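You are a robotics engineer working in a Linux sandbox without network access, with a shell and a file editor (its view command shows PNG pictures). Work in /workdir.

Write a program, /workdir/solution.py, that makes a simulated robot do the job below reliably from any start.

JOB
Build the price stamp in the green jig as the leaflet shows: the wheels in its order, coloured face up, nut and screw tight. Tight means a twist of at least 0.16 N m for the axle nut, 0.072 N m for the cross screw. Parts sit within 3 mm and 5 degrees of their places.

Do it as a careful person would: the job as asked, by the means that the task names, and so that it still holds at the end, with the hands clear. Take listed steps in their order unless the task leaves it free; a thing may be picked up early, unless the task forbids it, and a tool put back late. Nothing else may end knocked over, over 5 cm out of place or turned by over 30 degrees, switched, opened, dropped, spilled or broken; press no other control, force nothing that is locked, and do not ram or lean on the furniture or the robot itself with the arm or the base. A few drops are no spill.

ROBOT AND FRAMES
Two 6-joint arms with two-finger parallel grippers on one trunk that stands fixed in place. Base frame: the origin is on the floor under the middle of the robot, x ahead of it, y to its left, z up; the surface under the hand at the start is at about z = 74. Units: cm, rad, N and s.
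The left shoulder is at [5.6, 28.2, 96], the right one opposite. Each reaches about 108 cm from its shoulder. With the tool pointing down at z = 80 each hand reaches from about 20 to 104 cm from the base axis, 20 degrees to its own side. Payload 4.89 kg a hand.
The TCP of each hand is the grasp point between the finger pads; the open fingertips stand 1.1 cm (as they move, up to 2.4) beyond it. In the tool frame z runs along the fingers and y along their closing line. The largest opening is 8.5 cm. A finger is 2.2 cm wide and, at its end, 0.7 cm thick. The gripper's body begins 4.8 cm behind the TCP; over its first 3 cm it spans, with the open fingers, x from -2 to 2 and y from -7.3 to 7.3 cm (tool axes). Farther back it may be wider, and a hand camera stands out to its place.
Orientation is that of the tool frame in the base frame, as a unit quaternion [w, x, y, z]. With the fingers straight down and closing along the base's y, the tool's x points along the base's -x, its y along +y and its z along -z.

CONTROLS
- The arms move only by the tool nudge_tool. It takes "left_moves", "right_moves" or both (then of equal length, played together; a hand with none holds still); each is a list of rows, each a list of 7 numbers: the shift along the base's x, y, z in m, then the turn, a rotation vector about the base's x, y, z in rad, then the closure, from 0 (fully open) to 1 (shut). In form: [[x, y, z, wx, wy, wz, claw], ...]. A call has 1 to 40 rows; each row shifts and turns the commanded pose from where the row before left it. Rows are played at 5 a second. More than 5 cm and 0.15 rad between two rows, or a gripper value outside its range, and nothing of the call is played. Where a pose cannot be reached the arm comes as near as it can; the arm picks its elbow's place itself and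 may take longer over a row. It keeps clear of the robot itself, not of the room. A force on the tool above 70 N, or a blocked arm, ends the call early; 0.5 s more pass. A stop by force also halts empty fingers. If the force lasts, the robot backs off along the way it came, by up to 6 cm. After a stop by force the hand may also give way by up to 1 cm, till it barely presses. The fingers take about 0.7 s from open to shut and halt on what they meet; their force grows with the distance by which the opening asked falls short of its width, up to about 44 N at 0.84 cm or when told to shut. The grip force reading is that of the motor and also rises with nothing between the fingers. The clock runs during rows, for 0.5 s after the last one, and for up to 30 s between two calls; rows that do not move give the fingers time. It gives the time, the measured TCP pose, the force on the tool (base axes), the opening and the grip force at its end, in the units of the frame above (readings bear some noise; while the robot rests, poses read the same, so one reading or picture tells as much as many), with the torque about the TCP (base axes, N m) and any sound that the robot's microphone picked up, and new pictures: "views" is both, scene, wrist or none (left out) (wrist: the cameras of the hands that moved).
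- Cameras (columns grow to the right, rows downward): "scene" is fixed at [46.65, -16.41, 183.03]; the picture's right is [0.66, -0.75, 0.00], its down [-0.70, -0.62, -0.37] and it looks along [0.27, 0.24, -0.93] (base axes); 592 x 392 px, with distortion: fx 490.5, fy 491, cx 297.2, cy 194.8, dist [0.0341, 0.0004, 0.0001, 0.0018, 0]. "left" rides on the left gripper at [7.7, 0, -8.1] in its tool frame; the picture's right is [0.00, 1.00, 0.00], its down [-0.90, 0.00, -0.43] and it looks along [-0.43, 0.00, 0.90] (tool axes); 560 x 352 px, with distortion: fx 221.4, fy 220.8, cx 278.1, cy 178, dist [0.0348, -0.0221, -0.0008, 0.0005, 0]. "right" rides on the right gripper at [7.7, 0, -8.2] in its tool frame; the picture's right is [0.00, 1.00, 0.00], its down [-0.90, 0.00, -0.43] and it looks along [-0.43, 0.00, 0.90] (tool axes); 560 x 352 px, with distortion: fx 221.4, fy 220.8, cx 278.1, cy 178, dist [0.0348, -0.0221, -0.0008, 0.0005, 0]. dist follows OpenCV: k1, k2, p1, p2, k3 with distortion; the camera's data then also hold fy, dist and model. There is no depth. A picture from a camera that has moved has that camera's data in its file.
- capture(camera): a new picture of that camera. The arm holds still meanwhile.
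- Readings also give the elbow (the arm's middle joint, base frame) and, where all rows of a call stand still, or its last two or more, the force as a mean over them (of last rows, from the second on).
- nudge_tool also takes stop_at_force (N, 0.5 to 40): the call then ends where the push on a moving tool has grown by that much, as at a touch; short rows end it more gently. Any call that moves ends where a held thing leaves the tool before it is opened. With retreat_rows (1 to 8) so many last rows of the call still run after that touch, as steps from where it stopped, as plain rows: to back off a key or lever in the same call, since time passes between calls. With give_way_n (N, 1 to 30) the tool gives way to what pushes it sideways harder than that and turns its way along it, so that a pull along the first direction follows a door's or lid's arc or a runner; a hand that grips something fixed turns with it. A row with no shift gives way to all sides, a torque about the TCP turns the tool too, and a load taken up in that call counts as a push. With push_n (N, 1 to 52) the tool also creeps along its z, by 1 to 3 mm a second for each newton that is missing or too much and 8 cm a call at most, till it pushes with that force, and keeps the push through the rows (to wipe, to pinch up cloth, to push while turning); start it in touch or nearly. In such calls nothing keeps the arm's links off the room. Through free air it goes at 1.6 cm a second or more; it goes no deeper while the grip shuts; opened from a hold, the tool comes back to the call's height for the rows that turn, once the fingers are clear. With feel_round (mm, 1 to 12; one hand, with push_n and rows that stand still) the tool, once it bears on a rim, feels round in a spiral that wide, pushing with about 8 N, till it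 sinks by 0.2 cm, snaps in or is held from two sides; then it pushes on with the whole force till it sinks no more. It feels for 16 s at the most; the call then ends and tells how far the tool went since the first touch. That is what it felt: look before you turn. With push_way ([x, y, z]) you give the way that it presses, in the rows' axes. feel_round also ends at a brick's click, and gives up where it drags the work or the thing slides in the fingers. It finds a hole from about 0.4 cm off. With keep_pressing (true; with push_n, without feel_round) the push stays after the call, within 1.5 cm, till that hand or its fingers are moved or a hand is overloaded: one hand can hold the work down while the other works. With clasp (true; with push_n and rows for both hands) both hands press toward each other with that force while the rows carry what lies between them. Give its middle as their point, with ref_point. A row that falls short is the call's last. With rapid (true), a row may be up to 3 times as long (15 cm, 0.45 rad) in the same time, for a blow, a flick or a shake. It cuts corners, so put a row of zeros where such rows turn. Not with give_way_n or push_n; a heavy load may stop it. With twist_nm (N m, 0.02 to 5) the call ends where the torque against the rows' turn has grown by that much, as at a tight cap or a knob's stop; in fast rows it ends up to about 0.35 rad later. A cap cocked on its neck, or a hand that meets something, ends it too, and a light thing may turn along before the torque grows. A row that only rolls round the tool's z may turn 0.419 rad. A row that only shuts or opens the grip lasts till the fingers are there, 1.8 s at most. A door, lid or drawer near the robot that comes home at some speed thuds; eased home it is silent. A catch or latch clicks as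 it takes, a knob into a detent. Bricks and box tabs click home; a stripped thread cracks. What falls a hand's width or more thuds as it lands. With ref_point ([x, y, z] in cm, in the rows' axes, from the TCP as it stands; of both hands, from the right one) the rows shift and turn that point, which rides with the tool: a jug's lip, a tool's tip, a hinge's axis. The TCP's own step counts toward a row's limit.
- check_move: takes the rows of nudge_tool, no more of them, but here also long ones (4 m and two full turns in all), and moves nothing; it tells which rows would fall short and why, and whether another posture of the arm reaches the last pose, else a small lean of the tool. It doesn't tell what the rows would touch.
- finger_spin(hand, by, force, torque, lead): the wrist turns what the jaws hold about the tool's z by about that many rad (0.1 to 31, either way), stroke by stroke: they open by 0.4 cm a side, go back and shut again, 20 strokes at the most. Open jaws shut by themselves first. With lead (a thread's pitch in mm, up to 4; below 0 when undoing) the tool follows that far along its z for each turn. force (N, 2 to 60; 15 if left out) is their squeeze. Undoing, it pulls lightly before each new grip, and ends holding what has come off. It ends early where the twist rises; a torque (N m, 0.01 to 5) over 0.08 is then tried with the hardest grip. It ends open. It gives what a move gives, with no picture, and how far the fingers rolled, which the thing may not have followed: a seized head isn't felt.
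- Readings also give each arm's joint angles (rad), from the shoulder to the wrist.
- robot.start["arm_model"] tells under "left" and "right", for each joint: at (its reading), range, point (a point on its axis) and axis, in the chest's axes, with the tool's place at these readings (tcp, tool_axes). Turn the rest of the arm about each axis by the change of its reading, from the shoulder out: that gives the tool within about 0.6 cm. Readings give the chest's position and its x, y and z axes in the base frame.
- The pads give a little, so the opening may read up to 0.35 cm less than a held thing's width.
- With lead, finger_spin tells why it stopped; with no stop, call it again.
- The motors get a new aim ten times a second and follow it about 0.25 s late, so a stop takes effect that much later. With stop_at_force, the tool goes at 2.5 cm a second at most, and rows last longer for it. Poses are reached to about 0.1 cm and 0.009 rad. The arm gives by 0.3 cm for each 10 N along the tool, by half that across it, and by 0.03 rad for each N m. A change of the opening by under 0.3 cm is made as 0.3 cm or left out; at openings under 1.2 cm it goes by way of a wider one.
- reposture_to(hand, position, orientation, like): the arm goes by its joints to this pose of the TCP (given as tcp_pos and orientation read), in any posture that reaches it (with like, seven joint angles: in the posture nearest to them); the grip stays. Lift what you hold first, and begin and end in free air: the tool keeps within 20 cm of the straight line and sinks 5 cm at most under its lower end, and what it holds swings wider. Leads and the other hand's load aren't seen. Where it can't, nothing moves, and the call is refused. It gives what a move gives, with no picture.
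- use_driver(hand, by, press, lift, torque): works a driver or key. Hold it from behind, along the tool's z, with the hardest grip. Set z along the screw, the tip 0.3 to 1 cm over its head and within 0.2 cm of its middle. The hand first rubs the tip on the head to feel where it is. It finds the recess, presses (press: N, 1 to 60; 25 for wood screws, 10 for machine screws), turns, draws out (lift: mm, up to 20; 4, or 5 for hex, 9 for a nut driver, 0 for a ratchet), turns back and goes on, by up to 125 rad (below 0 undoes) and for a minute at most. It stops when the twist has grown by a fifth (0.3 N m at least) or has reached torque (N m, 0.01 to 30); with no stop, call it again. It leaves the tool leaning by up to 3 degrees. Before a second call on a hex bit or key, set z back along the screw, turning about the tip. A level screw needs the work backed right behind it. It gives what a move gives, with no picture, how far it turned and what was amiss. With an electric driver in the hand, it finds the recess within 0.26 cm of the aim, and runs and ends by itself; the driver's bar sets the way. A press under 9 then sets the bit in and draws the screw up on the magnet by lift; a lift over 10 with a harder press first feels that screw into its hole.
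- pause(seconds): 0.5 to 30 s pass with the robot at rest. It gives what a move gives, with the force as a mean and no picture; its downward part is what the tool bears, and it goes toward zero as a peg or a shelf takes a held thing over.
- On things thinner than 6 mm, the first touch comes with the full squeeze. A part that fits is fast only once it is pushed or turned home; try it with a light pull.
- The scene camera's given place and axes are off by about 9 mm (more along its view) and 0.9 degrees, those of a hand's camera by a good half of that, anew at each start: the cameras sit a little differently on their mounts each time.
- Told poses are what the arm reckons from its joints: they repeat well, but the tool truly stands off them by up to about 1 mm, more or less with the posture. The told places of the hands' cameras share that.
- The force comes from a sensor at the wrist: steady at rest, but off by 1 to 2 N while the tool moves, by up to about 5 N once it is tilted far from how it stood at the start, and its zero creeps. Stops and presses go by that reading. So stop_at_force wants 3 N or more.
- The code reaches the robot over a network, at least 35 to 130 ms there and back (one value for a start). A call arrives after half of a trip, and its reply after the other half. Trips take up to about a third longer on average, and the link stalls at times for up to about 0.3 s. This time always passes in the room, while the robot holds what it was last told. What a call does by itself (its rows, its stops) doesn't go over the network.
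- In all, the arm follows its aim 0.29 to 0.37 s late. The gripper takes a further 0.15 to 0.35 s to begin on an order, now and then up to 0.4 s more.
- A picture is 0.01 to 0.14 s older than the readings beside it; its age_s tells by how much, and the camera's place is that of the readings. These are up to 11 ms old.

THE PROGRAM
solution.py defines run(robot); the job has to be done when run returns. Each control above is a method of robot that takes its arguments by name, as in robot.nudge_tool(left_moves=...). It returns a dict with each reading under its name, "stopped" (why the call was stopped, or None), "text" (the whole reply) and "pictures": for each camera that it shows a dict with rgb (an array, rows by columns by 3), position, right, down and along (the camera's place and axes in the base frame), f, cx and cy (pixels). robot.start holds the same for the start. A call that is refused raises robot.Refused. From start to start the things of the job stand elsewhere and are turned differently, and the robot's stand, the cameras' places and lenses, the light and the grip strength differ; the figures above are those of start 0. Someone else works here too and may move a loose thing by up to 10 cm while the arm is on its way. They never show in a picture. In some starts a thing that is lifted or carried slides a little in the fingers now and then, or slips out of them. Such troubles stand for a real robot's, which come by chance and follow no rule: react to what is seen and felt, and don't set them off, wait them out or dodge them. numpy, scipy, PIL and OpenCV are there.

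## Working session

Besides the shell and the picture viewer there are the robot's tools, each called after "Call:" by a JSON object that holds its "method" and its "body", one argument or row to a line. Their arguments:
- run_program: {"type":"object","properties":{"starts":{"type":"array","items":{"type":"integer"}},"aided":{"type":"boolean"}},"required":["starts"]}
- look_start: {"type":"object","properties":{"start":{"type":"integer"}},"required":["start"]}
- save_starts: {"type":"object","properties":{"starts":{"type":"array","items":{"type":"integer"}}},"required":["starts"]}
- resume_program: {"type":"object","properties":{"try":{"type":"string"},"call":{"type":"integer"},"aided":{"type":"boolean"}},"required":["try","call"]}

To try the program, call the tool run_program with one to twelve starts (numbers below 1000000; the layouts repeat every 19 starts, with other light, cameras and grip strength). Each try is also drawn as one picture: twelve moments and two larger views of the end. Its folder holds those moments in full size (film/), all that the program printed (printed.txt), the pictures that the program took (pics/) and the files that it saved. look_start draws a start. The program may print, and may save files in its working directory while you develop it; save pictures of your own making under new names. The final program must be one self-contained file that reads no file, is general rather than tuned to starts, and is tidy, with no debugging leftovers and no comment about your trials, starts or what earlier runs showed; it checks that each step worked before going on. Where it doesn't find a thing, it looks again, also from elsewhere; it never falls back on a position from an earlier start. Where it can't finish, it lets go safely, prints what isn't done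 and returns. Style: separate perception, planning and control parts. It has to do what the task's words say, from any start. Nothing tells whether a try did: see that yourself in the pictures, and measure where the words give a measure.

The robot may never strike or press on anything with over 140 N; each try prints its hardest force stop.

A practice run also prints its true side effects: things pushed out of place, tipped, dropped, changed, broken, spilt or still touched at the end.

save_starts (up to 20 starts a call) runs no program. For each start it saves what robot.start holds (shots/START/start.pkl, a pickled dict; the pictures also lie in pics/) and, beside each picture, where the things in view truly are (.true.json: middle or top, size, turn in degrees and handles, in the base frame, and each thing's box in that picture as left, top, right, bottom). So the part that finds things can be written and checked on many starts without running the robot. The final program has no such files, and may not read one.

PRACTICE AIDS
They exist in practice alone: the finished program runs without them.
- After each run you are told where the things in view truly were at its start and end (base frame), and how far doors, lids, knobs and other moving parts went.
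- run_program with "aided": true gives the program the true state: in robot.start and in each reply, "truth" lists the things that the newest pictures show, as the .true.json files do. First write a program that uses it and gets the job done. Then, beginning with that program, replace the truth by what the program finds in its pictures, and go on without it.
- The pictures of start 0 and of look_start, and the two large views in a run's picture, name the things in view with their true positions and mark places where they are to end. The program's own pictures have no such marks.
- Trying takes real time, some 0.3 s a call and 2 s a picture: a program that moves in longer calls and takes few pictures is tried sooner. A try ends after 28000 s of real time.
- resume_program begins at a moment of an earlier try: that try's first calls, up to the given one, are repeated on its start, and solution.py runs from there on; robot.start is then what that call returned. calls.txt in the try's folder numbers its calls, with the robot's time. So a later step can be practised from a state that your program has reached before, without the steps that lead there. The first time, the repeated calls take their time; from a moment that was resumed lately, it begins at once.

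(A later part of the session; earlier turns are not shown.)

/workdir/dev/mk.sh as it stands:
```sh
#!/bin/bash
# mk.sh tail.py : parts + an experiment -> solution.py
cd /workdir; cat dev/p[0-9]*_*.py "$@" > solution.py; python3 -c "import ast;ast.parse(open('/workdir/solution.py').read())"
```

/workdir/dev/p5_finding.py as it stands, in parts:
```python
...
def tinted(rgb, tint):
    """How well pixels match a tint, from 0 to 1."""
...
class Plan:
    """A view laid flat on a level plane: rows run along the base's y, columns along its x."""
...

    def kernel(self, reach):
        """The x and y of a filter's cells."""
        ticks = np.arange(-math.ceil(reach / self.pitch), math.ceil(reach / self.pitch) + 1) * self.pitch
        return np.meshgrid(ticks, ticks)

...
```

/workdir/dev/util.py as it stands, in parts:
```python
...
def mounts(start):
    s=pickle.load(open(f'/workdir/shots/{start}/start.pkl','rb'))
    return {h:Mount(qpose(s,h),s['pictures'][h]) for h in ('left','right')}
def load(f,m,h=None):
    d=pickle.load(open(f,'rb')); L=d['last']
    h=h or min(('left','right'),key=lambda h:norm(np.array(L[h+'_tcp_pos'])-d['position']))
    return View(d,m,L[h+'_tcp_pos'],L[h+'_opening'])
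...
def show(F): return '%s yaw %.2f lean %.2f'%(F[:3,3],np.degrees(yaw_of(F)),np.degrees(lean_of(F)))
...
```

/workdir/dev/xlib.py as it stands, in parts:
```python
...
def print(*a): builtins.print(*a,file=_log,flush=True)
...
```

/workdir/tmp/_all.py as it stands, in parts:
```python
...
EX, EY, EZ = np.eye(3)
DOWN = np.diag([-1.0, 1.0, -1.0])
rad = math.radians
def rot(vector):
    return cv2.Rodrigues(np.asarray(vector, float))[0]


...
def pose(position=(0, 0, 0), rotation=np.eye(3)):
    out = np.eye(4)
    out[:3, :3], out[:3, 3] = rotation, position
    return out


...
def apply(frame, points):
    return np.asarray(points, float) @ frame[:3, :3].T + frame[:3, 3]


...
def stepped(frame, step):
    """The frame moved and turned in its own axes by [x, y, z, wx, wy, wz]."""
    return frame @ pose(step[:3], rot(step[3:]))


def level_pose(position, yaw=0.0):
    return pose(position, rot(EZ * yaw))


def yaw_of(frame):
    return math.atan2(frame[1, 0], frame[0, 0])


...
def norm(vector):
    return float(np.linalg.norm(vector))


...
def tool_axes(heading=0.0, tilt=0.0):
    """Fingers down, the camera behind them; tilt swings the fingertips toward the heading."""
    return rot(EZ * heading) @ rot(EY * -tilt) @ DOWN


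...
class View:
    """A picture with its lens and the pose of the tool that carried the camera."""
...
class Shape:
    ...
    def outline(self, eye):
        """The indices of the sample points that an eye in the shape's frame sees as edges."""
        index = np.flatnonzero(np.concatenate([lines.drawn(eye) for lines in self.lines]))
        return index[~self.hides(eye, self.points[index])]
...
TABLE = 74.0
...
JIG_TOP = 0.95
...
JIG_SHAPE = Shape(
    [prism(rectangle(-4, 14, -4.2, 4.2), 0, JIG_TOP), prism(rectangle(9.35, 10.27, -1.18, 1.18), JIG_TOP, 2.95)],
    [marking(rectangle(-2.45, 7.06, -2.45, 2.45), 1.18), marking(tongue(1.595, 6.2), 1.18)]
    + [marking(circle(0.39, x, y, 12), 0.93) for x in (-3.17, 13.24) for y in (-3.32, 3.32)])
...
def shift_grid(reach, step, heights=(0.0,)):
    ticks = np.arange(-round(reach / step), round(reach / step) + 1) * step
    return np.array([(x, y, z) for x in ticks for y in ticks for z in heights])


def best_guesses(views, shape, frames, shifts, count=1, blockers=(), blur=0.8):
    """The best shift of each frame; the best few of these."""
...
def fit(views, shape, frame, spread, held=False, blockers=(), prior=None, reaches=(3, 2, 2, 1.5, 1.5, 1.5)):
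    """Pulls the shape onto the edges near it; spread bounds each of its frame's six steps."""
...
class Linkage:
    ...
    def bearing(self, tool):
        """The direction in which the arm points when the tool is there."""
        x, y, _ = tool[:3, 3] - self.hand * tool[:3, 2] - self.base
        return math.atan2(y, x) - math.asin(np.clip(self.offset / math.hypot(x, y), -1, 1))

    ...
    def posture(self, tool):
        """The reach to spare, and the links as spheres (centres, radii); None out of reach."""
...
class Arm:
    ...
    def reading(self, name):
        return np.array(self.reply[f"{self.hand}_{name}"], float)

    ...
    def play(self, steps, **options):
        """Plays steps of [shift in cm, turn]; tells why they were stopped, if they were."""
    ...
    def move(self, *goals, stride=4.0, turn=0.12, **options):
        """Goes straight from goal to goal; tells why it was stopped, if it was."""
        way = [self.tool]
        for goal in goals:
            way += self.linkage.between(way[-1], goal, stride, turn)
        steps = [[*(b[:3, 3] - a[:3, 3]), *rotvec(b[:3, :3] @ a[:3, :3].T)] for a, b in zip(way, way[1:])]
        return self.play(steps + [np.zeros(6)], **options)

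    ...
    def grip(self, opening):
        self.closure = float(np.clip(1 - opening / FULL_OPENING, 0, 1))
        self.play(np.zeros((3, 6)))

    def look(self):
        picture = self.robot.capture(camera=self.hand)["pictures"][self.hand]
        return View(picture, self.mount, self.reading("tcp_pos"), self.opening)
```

View /workdir/tmp/a.png

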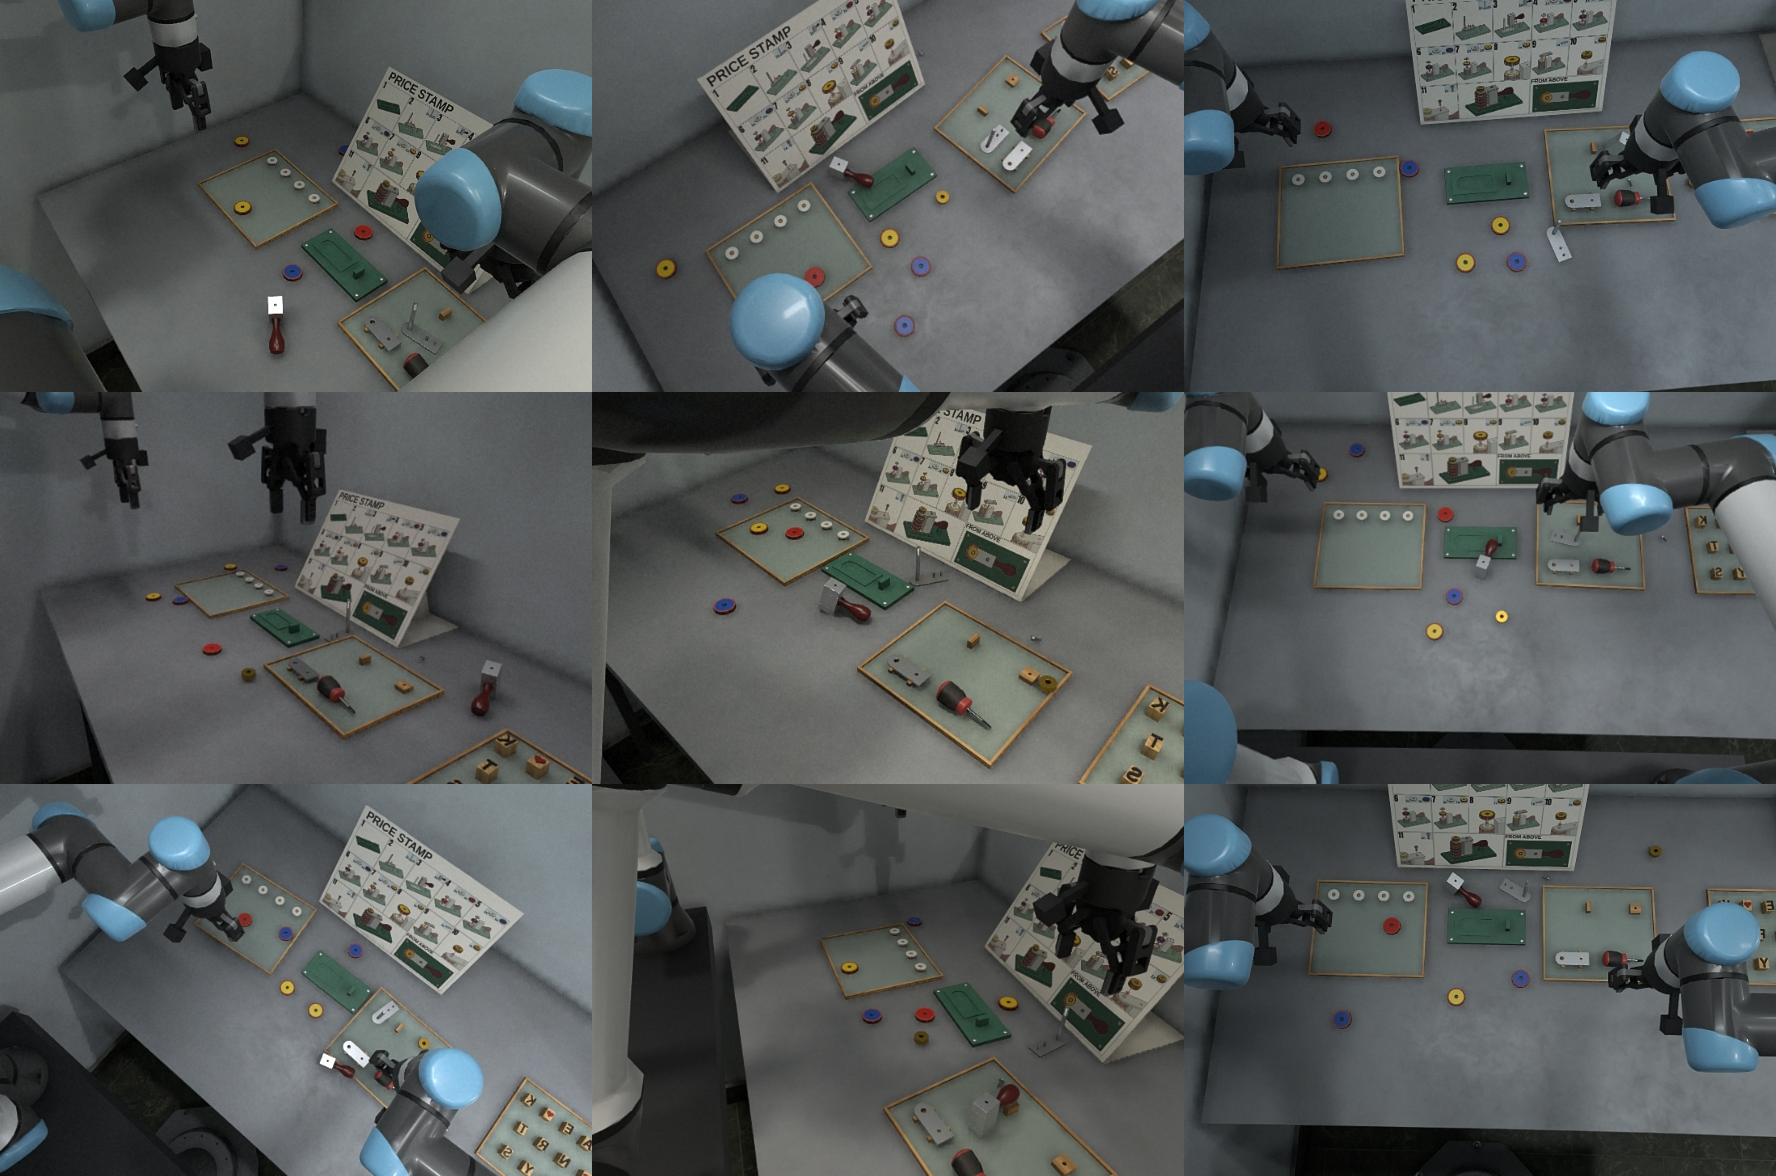

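View /workdir/tmp/b.png

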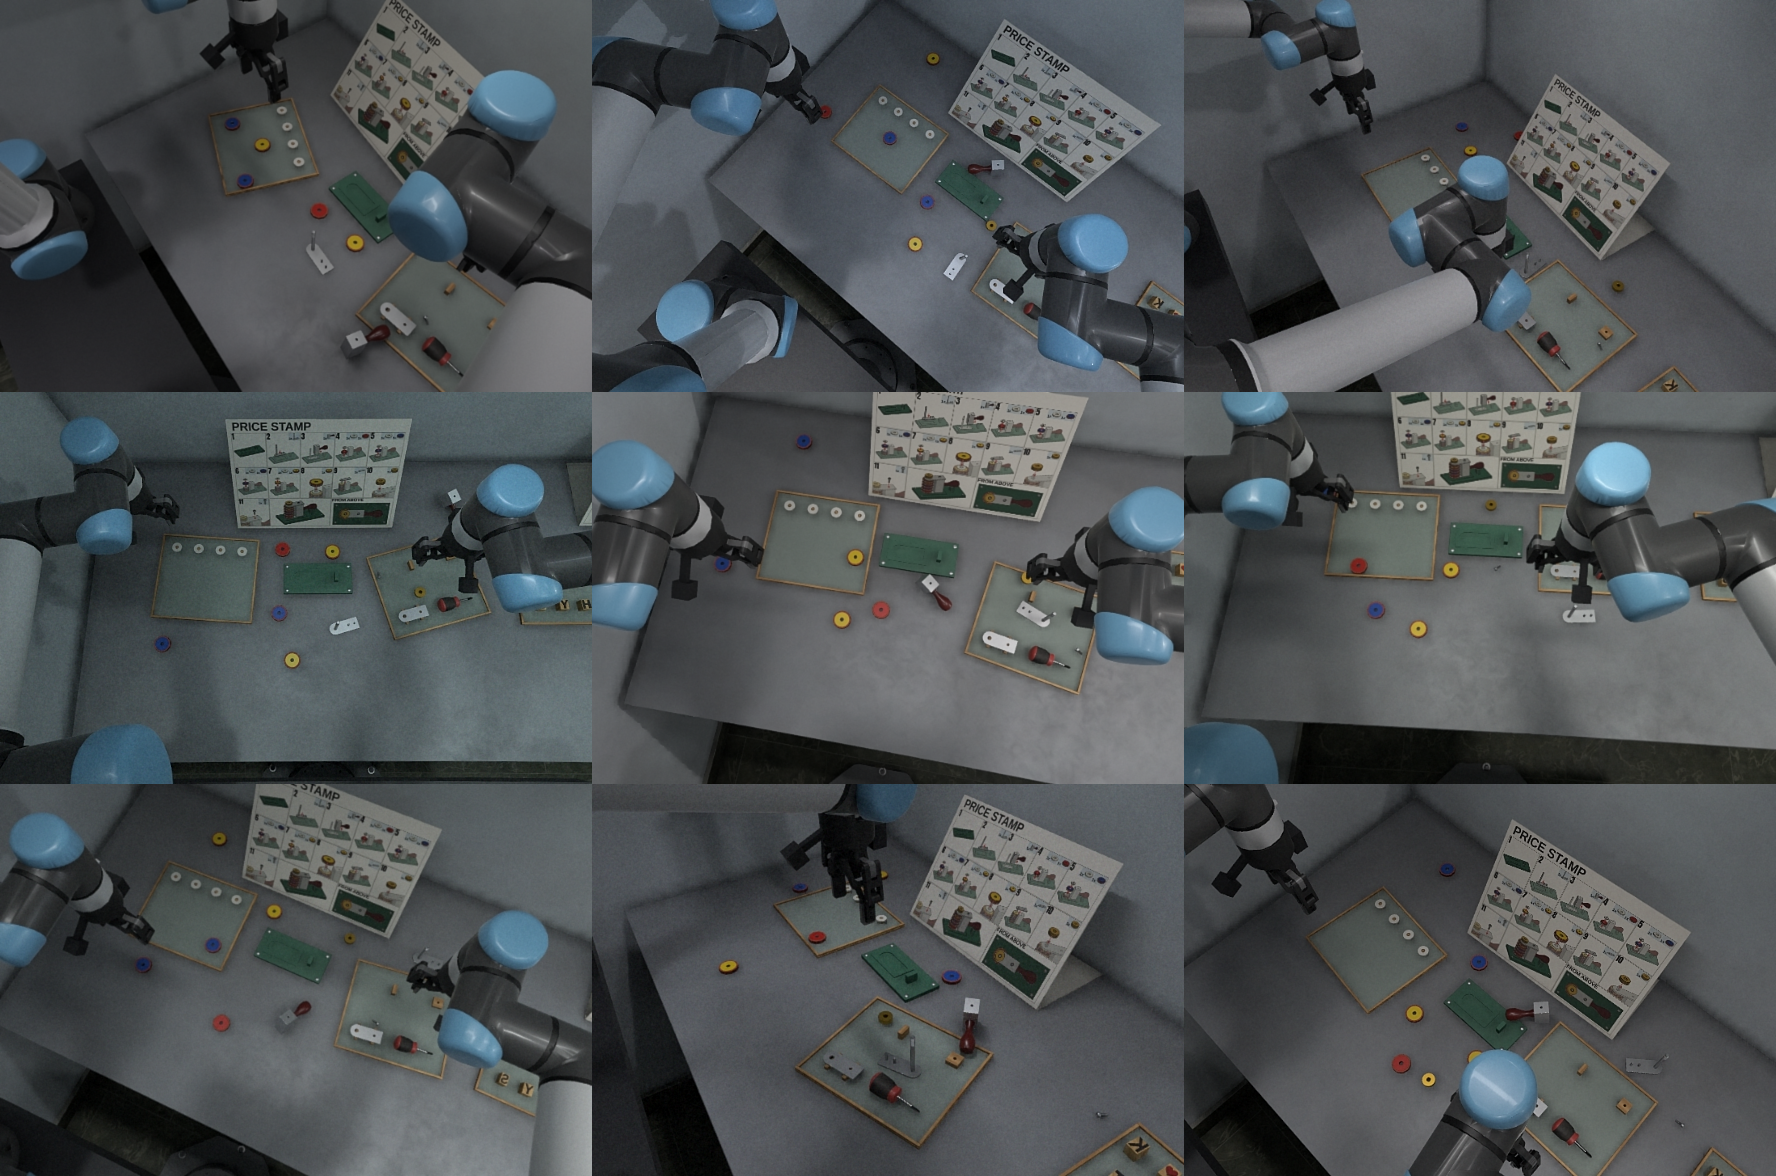

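```bash
cd /workdir && python3 -c "
import json,glob,pickle
for s in range(19):
    seen={}
    for f in sorted(glob.glob(f'shots/{s}/pics/*.true.json')):
        for t in json.load(open(f))['things']:
            seen[(t['name'],tuple(t['centre']))]=t
    d=pickle.load(open(f'shots/{s}/start.pkl','rb'))
    o=[]
    for k,t in sorted(seen.items()):
        n=t['name']
        if n in('stubby screwdriver','frame tray'): continue
        if n=='spacer': continue
        o.append('%s(%.0f,%.0f%s)'%({'axle nut':'N','axle plate':'A','cover plate':'C','cross screw':'S','handle block':'H','type wheel':'W'}.get(n,n),t['centre'][0],t['centre'][1],',y%d,t%d'%(t['yaw'],t['tilt']) if n in('handle block',) else ''))
    sp=[t['centre'][:2] for k,t in sorted(seen.items()) if t['name']=='spacer']
    print(s,' '.join(o),'sp',min(sp,key=lambda p:p[1]) if sp else None,max(sp,key=lambda p:p[1]) if sp else None,'L',[round(v) for v in d['left_tcp_pos']],'R',[round(v) for v in d['right_tcp_pos']])
"
```

```text
0 N(99,-22) A(66,1) C(72,-16) S(79,-8) H(78,-41,y143,t18) W(54,20) W(65,10) W(76,26) W(77,38) W(86,14) sp [86.4, 21.8] [86.4, 39.2] L [56, 27, 99] R [69, -20, 99]
1 N(80,-34) A(75,-13) C(69,-9) S(59,-32) H(54,3,y-123,t18) W(65,13) W(66,34) W(80,57) W(84,12) W(100,37) sp [81.4, 26.8] [81.4, 44.2] L [57, 35, 104] R [68, -25, 104]
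2 N(61,2) A(65,-16) C(59,-17) S(93,-16) H(76,15,y-148,t5) W(44,24) W(52,14) W(60,16) W(62,33) W(82,57) sp [76.4, 26.8] [76.4, 44.2] L [47, 37, 108] R [55, -10, 107]
3 N(66,-42) A(55,-10) C(64,-17) S(67,-28) H(74,-29,y-119,t18) W(52,-1) W(52,10) W(60,2) W(75,20) W(86,39) type wheel tray(66,35) sp [73.9, 26.6] [73.6, 44.0] L [69, 41, 102] R [57, -18, 102]
4 N(58,-11) A(83,-7) C(67,-16) S(91,-25) H(89,-41,y-157,t18) W(55,38) W(56,2) W(60,32) W(83,49) W(96,40) type wheel tray(74,30) sp [81.4, 21.8] [81.4, 39.2] L [52, 39, 101] R [62, -21, 108]
5 N(69,-37) A(78,-5) C(57,-19) S(78,-30) H(60,-1,y-71,t18) W(46,17) W(66,34) W(70,26) W(71,50) W(82,46) sp [76.7, 17.6] [77.4, 34.9] L [55, 31, 100] R [68, -25, 102]
6 N(46,-7) A(66,-23) C(59,-22) S(66,-47) H(60,-3,y-19,t7) W(42,9) W(51,4) W(72,8) W(84,41) W(91,32) type wheel tray(64,26) sp [71.4, 16.8] [71.4, 34.2] L [63, 35, 104] R [58, -19, 107]
7 N(76,-29) A(76,-17) C(63,-17) S(62,-45) H(57,-15,y-74,t7) W(65,-2) W(65,8) W(72,29) W(76,18) W(85,-0) sp [83.5, 19.4] [81.9, 36.7] L [61, 22, 104] R [60, -26, 100]
8 N(52,-6) A(74,-15) C(46,-24) S(60,-20) H(56,-26,y22,t2) W(46,4) W(46,22) W(56,1) W(69,38) W(74,-2) sp [61.1, 15.8] [61.2, 33.2] L [60, 31, 108] R [67, -25, 100]
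9 N(94,-41) A(84,-8) C(67,-21) S(87,-15) H(82,4,y-121,t18) W(52,30) W(58,5) W(63,-10) W(74,20) W(76,46) type wheel tray(74,26) sp [81.4, 16.8] [81.4, 34.2] L [63, 31, 105] R [55, -28, 103]
10 N(82,-25) A(48,4) C(52,-16) S(57,-19) H(45,-16,y-11,t8) W(46,30) W(52,48) W(55,37) W(55,14) W(56,2) sp [59.0, 27.3] [65.1, 43.6] L [50, 26, 109] R [54, -16, 108]
11 N(65,3) A(51,4) C(53,-9) S(70,-24) H(77,14,y129,t9) W(48,16) W(60,20) W(62,61) W(68,41) W(96,47) sp [75.6, 32.3] [75.2, 49.7] L [50, 51, 109] R [56, -3, 102]
12 N(94,-27) A(80,-11) C(69,-21) S(80,-36) H(71,-3,y75,t18) W(69,11) W(88,17) W(89,34) W(93,45) W(106,31) type wheel tray(68,29) sp [75.5, 20.3] [75.8, 37.7] L [57, 34, 101] R [58, -22, 100]
13 N(61,-23) A(52,-3) C(55,-21) S(66,-13) H(84,-34,y-152,t18) W(43,10) W(48,43) W(56,14) W(72,-1) W(73,13) type wheel tray(65,33) sp [72.1, 23.6] [73.4, 40.9] L [70, 40, 101] R [59, -20, 104]
14 N(78,-27) A(70,-30) C(62,-22) S(63,-40) H(71,-7,y-126,t18) W(61,14) W(65,5) W(70,44) W(77,13) W(105,32) sp [87.0, 14.2] [86.8, 31.6] L [63, 29, 108] R [70, -27, 102]
15 N(84,3) A(57,-19) C(67,-16) S(68,0) H(92,-28,y63,t18) W(52,18) W(56,28) W(66,34) W(66,12) W(86,44) type wheel tray(75,29) sp [82.7, 20.1] [82.6, 37.5] L [68, 35, 102] R [55, -11, 109]
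16 N(85,-8) A(88,-28) C(64,-21) S(67,-22) H(61,-4,y-24,t18) W(52,12) W(57,36) W(69,23) W(84,13) W(97,36) sp [82.3, 23.0] [81.6, 40.4] L [57, 31, 101] R [70, -29, 100]
17 N(60,-13) A(56,-24) C(47,-19) S(77,-49) H(70,-25,y-133,t13) W(40,20) W(60,19) W(67,43) W(78,-9) W(88,37) sp [76.4, 16.8] [76.4, 34.2] L [61, 37, 103] R [54, -13, 102]
18 N(56,2) A(90,-29) C(67,-16) S(85,-41) H(81,-4,y134,t7) W(54,9) W(64,15) W(66,-2) W(84,14) W(98,38) type wheel tray(70,35) sp [76.4, 25.1] [78.3, 42.4] L [58, 34, 109] R [53, -19, 104]
```

```bash
cd /workdir/dev && python3 - <<'E'
s=open('p5_finding.py').read()
i=s.index('    def kernel(self, reach):')
s=s[:i]+'''    def cells(self, reach, yaw=0.0):
        """The x and y of a filter's cells, in axes turned by the yaw."""
        ticks = np.arange(-math.ceil(reach / self.pitch), math.ceil(reach / self.pitch) + 1) * self.pitch
        x, y = np.meshgrid(ticks, ticks)
        return x * math.cos(yaw) + y * math.sin(yaw), y * math.cos(yaw) - x * math.sin(yaw)

    def sightings(self, scores, yaws, least, apart=1.5):
        """The peaks of one score map for each yaw, as (score, pose)."""
        best, index = np.max(scores, 0), np.argmax(scores, 0)
        window = np.ones((2 * round(apart / self.pitch) + 1,) * 2)
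        peaks = np.nonzero((best >= cv2.dilate(best, window)) & (best > least) & self.valid)
        return [(float(best[cell]), level_pose(self.points[cell], yaws[index[cell]])) for cell in zip(*peaks)]

    def patches(self, match, outside, reach, least, yaws=(0.0,), border=0.8):
        """Where a patch matches and its border does not; outside(x, y) is the distance from its outline."""
        scores = []
        for yaw in yaws:
            distance = outside(*self.cells(reach + border, yaw))
            inner, outer = distance < 0, (distance > 0.25 * border) & (distance < 1.25 * border)
            scores.append(filtered(match * self.valid, inner / inner.sum() - outer / outer.sum()))
        return self.sightings(scores, yaws, least)


def filtered(image, kernel):
    return cv2.filter2D(np.float32(image), -1, np.float32(kernel), borderType=cv2.BORDER_CONSTANT)


def strongest(sightings, count, apart=2.0):
    """The poses of the best sightings that lie apart from each other."""
    frames = []
    for _, frame in sorted(sightings, key=lambda sighting: -sighting[0]):
        if len(frames) < count and all(norm((frame - other)[:2, 3]) > apart for other in frames):
            frames.append(frame)
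    return frames


def find_jig(views):
    """The jig's pose to about a centimetre, or None."""
    found = []
    for view in views:
        plan = Plan(view, TABLE + JIG_TOP, 0.4)
        seen = plan.patches(tinted(plan.rgb, "green"), lambda x, y: np.maximum(abs(x) - 9, abs(y) - 4.2), 10.5, 0.35,
                            np.radians(np.arange(0, 180, 6)), 1.6)
        for middle in strongest(seen, 2, 6):
            frames = [stepped(middle, [0, 0, -JIG_TOP, 0, 0, turn + half]) @ pose((-5, 0, 0))
                      for turn in (-0.1, -0.05, 0, 0.05, 0.1) for half in (0, math.pi)]
            for guess in best_guesses([view], JIG_SHAPE, frames, shift_grid(1.5, 0.25, (-1.2, -0.6, 0, 0.6, 1.2)), 2):
                found.append(fit([view], JIG_SHAPE, guess, (1, 1, 1, 0.02, 0.02, 0.1)))
    best = max(found, key=lambda body: body.support, default=None)
    if best and best.support > 0.5:
        return level_pose((*best.frame[:2, 3], TABLE), yaw_of(best.frame))
    return None


'''
open('p5_finding.py','w').write(s)
E
cat > ../tmp/t15.py <<'E'
exec(open('/workdir/dev/util.py').read())
import time
for S in range(19):
    s=pickle.load(open(f'shots/{S}/start.pkl','rb')); M=mounts(S)
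    o=[]
    for h in ('left','right'):
        v=View(s['pictures'][h],M[h],s[h+'_tcp_pos'],8.5)
        t=time.time(); F=find_jig([v]); o.append('None' if F is None else show(F))
    print(S,o,'%.1f'%(time.time()-t))
E
cd ..; python3 tmp/t15.py
```

```text
0 ['None', '[79.836  8.752 74.   ] yaw -90.29 lean 0.00'] 0.5
1 ['[74.394 13.684 74.   ] yaw -90.21 lean 0.00', '[74.56  13.875 74.   ] yaw -89.96 lean 0.00'] 0.5
2 ['[70.168 12.916 74.   ] yaw -89.88 lean 0.00', '[69.709 12.842 74.   ] yaw -90.23 lean 0.00'] 0.5
3 ['[68.576  8.559 74.   ] yaw -89.70 lean 0.00', '[69.552  8.719 74.   ] yaw -90.06 lean 0.00'] 0.4
4 ['[75.366  7.381 74.   ] yaw -90.60 lean 0.00', '[75.535  8.577 74.   ] yaw -90.45 lean 0.00'] 0.4
5 ['[69.617  8.007 74.   ] yaw -90.53 lean 0.00', '[69.829  8.001 74.   ] yaw -90.06 lean 0.00'] 0.4
6 ['[64.725  3.982 74.   ] yaw -89.37 lean 0.00', '[64.239  3.324 74.   ] yaw -89.65 lean 0.00'] 0.6
7 ['[74.158  3.493 74.   ] yaw -90.18 lean 0.00', '[74.871  3.552 74.   ] yaw -89.88 lean 0.00'] 0.3
8 ['[65.553  3.665 74.   ] yaw -90.15 lean 0.00', '[65.209  3.171 74.   ] yaw -89.83 lean 0.00'] 0.5
9 ['[74.592  2.298 74.   ] yaw -90.50 lean 0.00', '[75.555  4.564 74.   ] yaw -88.33 lean 0.00'] 0.5
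10 ['[64.347 12.88  74.   ] yaw -90.91 lean 0.00', '[64.768 12.677 74.   ] yaw -90.24 lean 0.00'] 0.6
11 ['[70.698 18.226 74.   ] yaw -89.88 lean 0.00', '[69.192 17.811 74.   ] yaw -90.18 lean 0.00'] 0.5
12 ['[79.481  8.45  74.   ] yaw -89.72 lean 0.00', '[82.752 12.717 74.   ] yaw -90.12 lean 0.00'] 0.5
13 ['None', '[65.656  7.112 74.   ] yaw -91.04 lean 0.00'] 0.6
14 ['[80.452  3.108 74.   ] yaw -90.26 lean 0.00', '[79.775  3.787 74.   ] yaw -90.31 lean 0.00'] 0.5
15 ['[74.789  8.734 74.   ] yaw -89.77 lean 0.00', '[75.22   8.533 74.   ] yaw -90.17 lean 0.00'] 0.6
16 ['[75.794  8.574 74.   ] yaw -90.01 lean 0.00', '[75.043  8.691 74.   ] yaw -90.17 lean 0.00'] 0.5
17 ['[69.54   2.757 74.   ] yaw -90.42 lean 0.00', '[70.068  3.462 74.   ] yaw -89.87 lean 0.00'] 0.4
18 ['[74.277  7.726 74.   ] yaw -89.78 lean 0.00', 'None'] 0.2
```

```bash
cd /workdir && cat > tmp/c1.py <<'E'
# collection run (dev only)
import pickle
class Rec:
    def __init__(s,robot):
        s.r=robot; s.start=robot.start; s.Refused=robot.Refused; s.n=0; s.last=robot.start; s.tag=''
        pickle.dump(dict(robot.start),open('start.pkl','wb'))
    def __getattr__(s,k):
        def f(**kw):
            r=getattr(s.r,k)(**kw)
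            if k=='capture':
                d=dict(r['pictures'][kw['camera']]); d['truth']=r.get('truth'); d['hand']=kw['camera']
                d['last']={a:b for a,b in s.last.items() if a not in('pictures','truth','text','arm_model')}
                pickle.dump(d,open('v%03d_%s.pkl'%(s.n,s.tag),'wb')); s.n+=1
            else: s.last=r
            return r
        return f
def aim_at(target,axes,dist):
    return pose(np.array(target)-axes@(np.array([7.7,0,-8.1])+dist*np.array([-.43,0,.903])),axes)
def run(robot):
    rb=Rec(robot); arms={h:Arm(rb,h) for h in ('left','right')}; L,R=arms['left'],arms['right']
    out=[]
    for a in (L,R):
        a.grip(0); a.play(np.zeros((5,6))); out.append(float(a.reading('gripper_force'))); a.grip(8.51)
    vs=[]; rb.tag='over'
    for a,s in ((L,1),(R,-1)):
        a.move(pose((48,s*24,104),tool_axes(0,rad(0)))); vs.append(a.look())
        a.move(pose((52,s*24,104),tool_axes(rad(-15*s),rad(28)))); vs.append(a.look())
        a.move(pose((42,s*33,102),DOWN))
    J=find_jig(vs); C=apply(J,(5,0,1))
    for a,s in ((L,1),(R,-1)):
        rb.tag='cal'; vs=[]
        for h,t,d,dx,dy in ((0,0,32,0,0),(0,0,23,0,-10),(0,0,23,0,10),(0,25,26,0,0),(60,0,23,0,0),(100,0,30,0,0),(-60,0,23,0,0),(-100,0,30,0,0)):
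            for lean in (0,10,20,30):
                b=a.linkage.bearing(pose(C,DOWN))
                T=aim_at(C+(dx,dy,0),rot(rot(EZ*b)[:,1]*-rad(lean))@tool_axes(rad(h),rad(t)),d); T[2,3]=max(T[2,3],87)
                if a.linkage.posture(T) and a.linkage.posture(T)[0]>1.5: break
            else: continue
            a.move(T); vs.append(a.look())
            if norm((a.tool-T)[:3,3])>.3: out.append(('short',a.hand,h,t,d,dy,np.round((a.tool-T)[:3,3],1).tolist()))
        rb.tag='sur'
        for dx,dy,h,t in ({1:[(-25,0,0,0),(-2,3,0,0),(-2,28,0,0),(8,35,15,20),(-25,28,0,0),(-20,30,75,20)],-1:[(-25,-5,0,0),(-2,-8,0,0),(-2,-28,0,0),(8,-38,0,20),(-2,-46,0,0),(-25,-35,0,0)]}[s]):
            T=pose((C[0]+dx,C[1]+dy,98),tool_axes(rad(h),rad(t))); a.move(T); a.look()
            if norm((a.tool-T)[:3,3])>.3: out.append(('short',a.hand,dx,dy,np.round((a.tool-T)[:3,3],1).tolist()))
        a.move(pose((42,s*33,102),DOWN))
    print(np.round(J[:2,3],1),out)
E
dev/mk.sh tmp/c1.py
```

```text
(no output)
```

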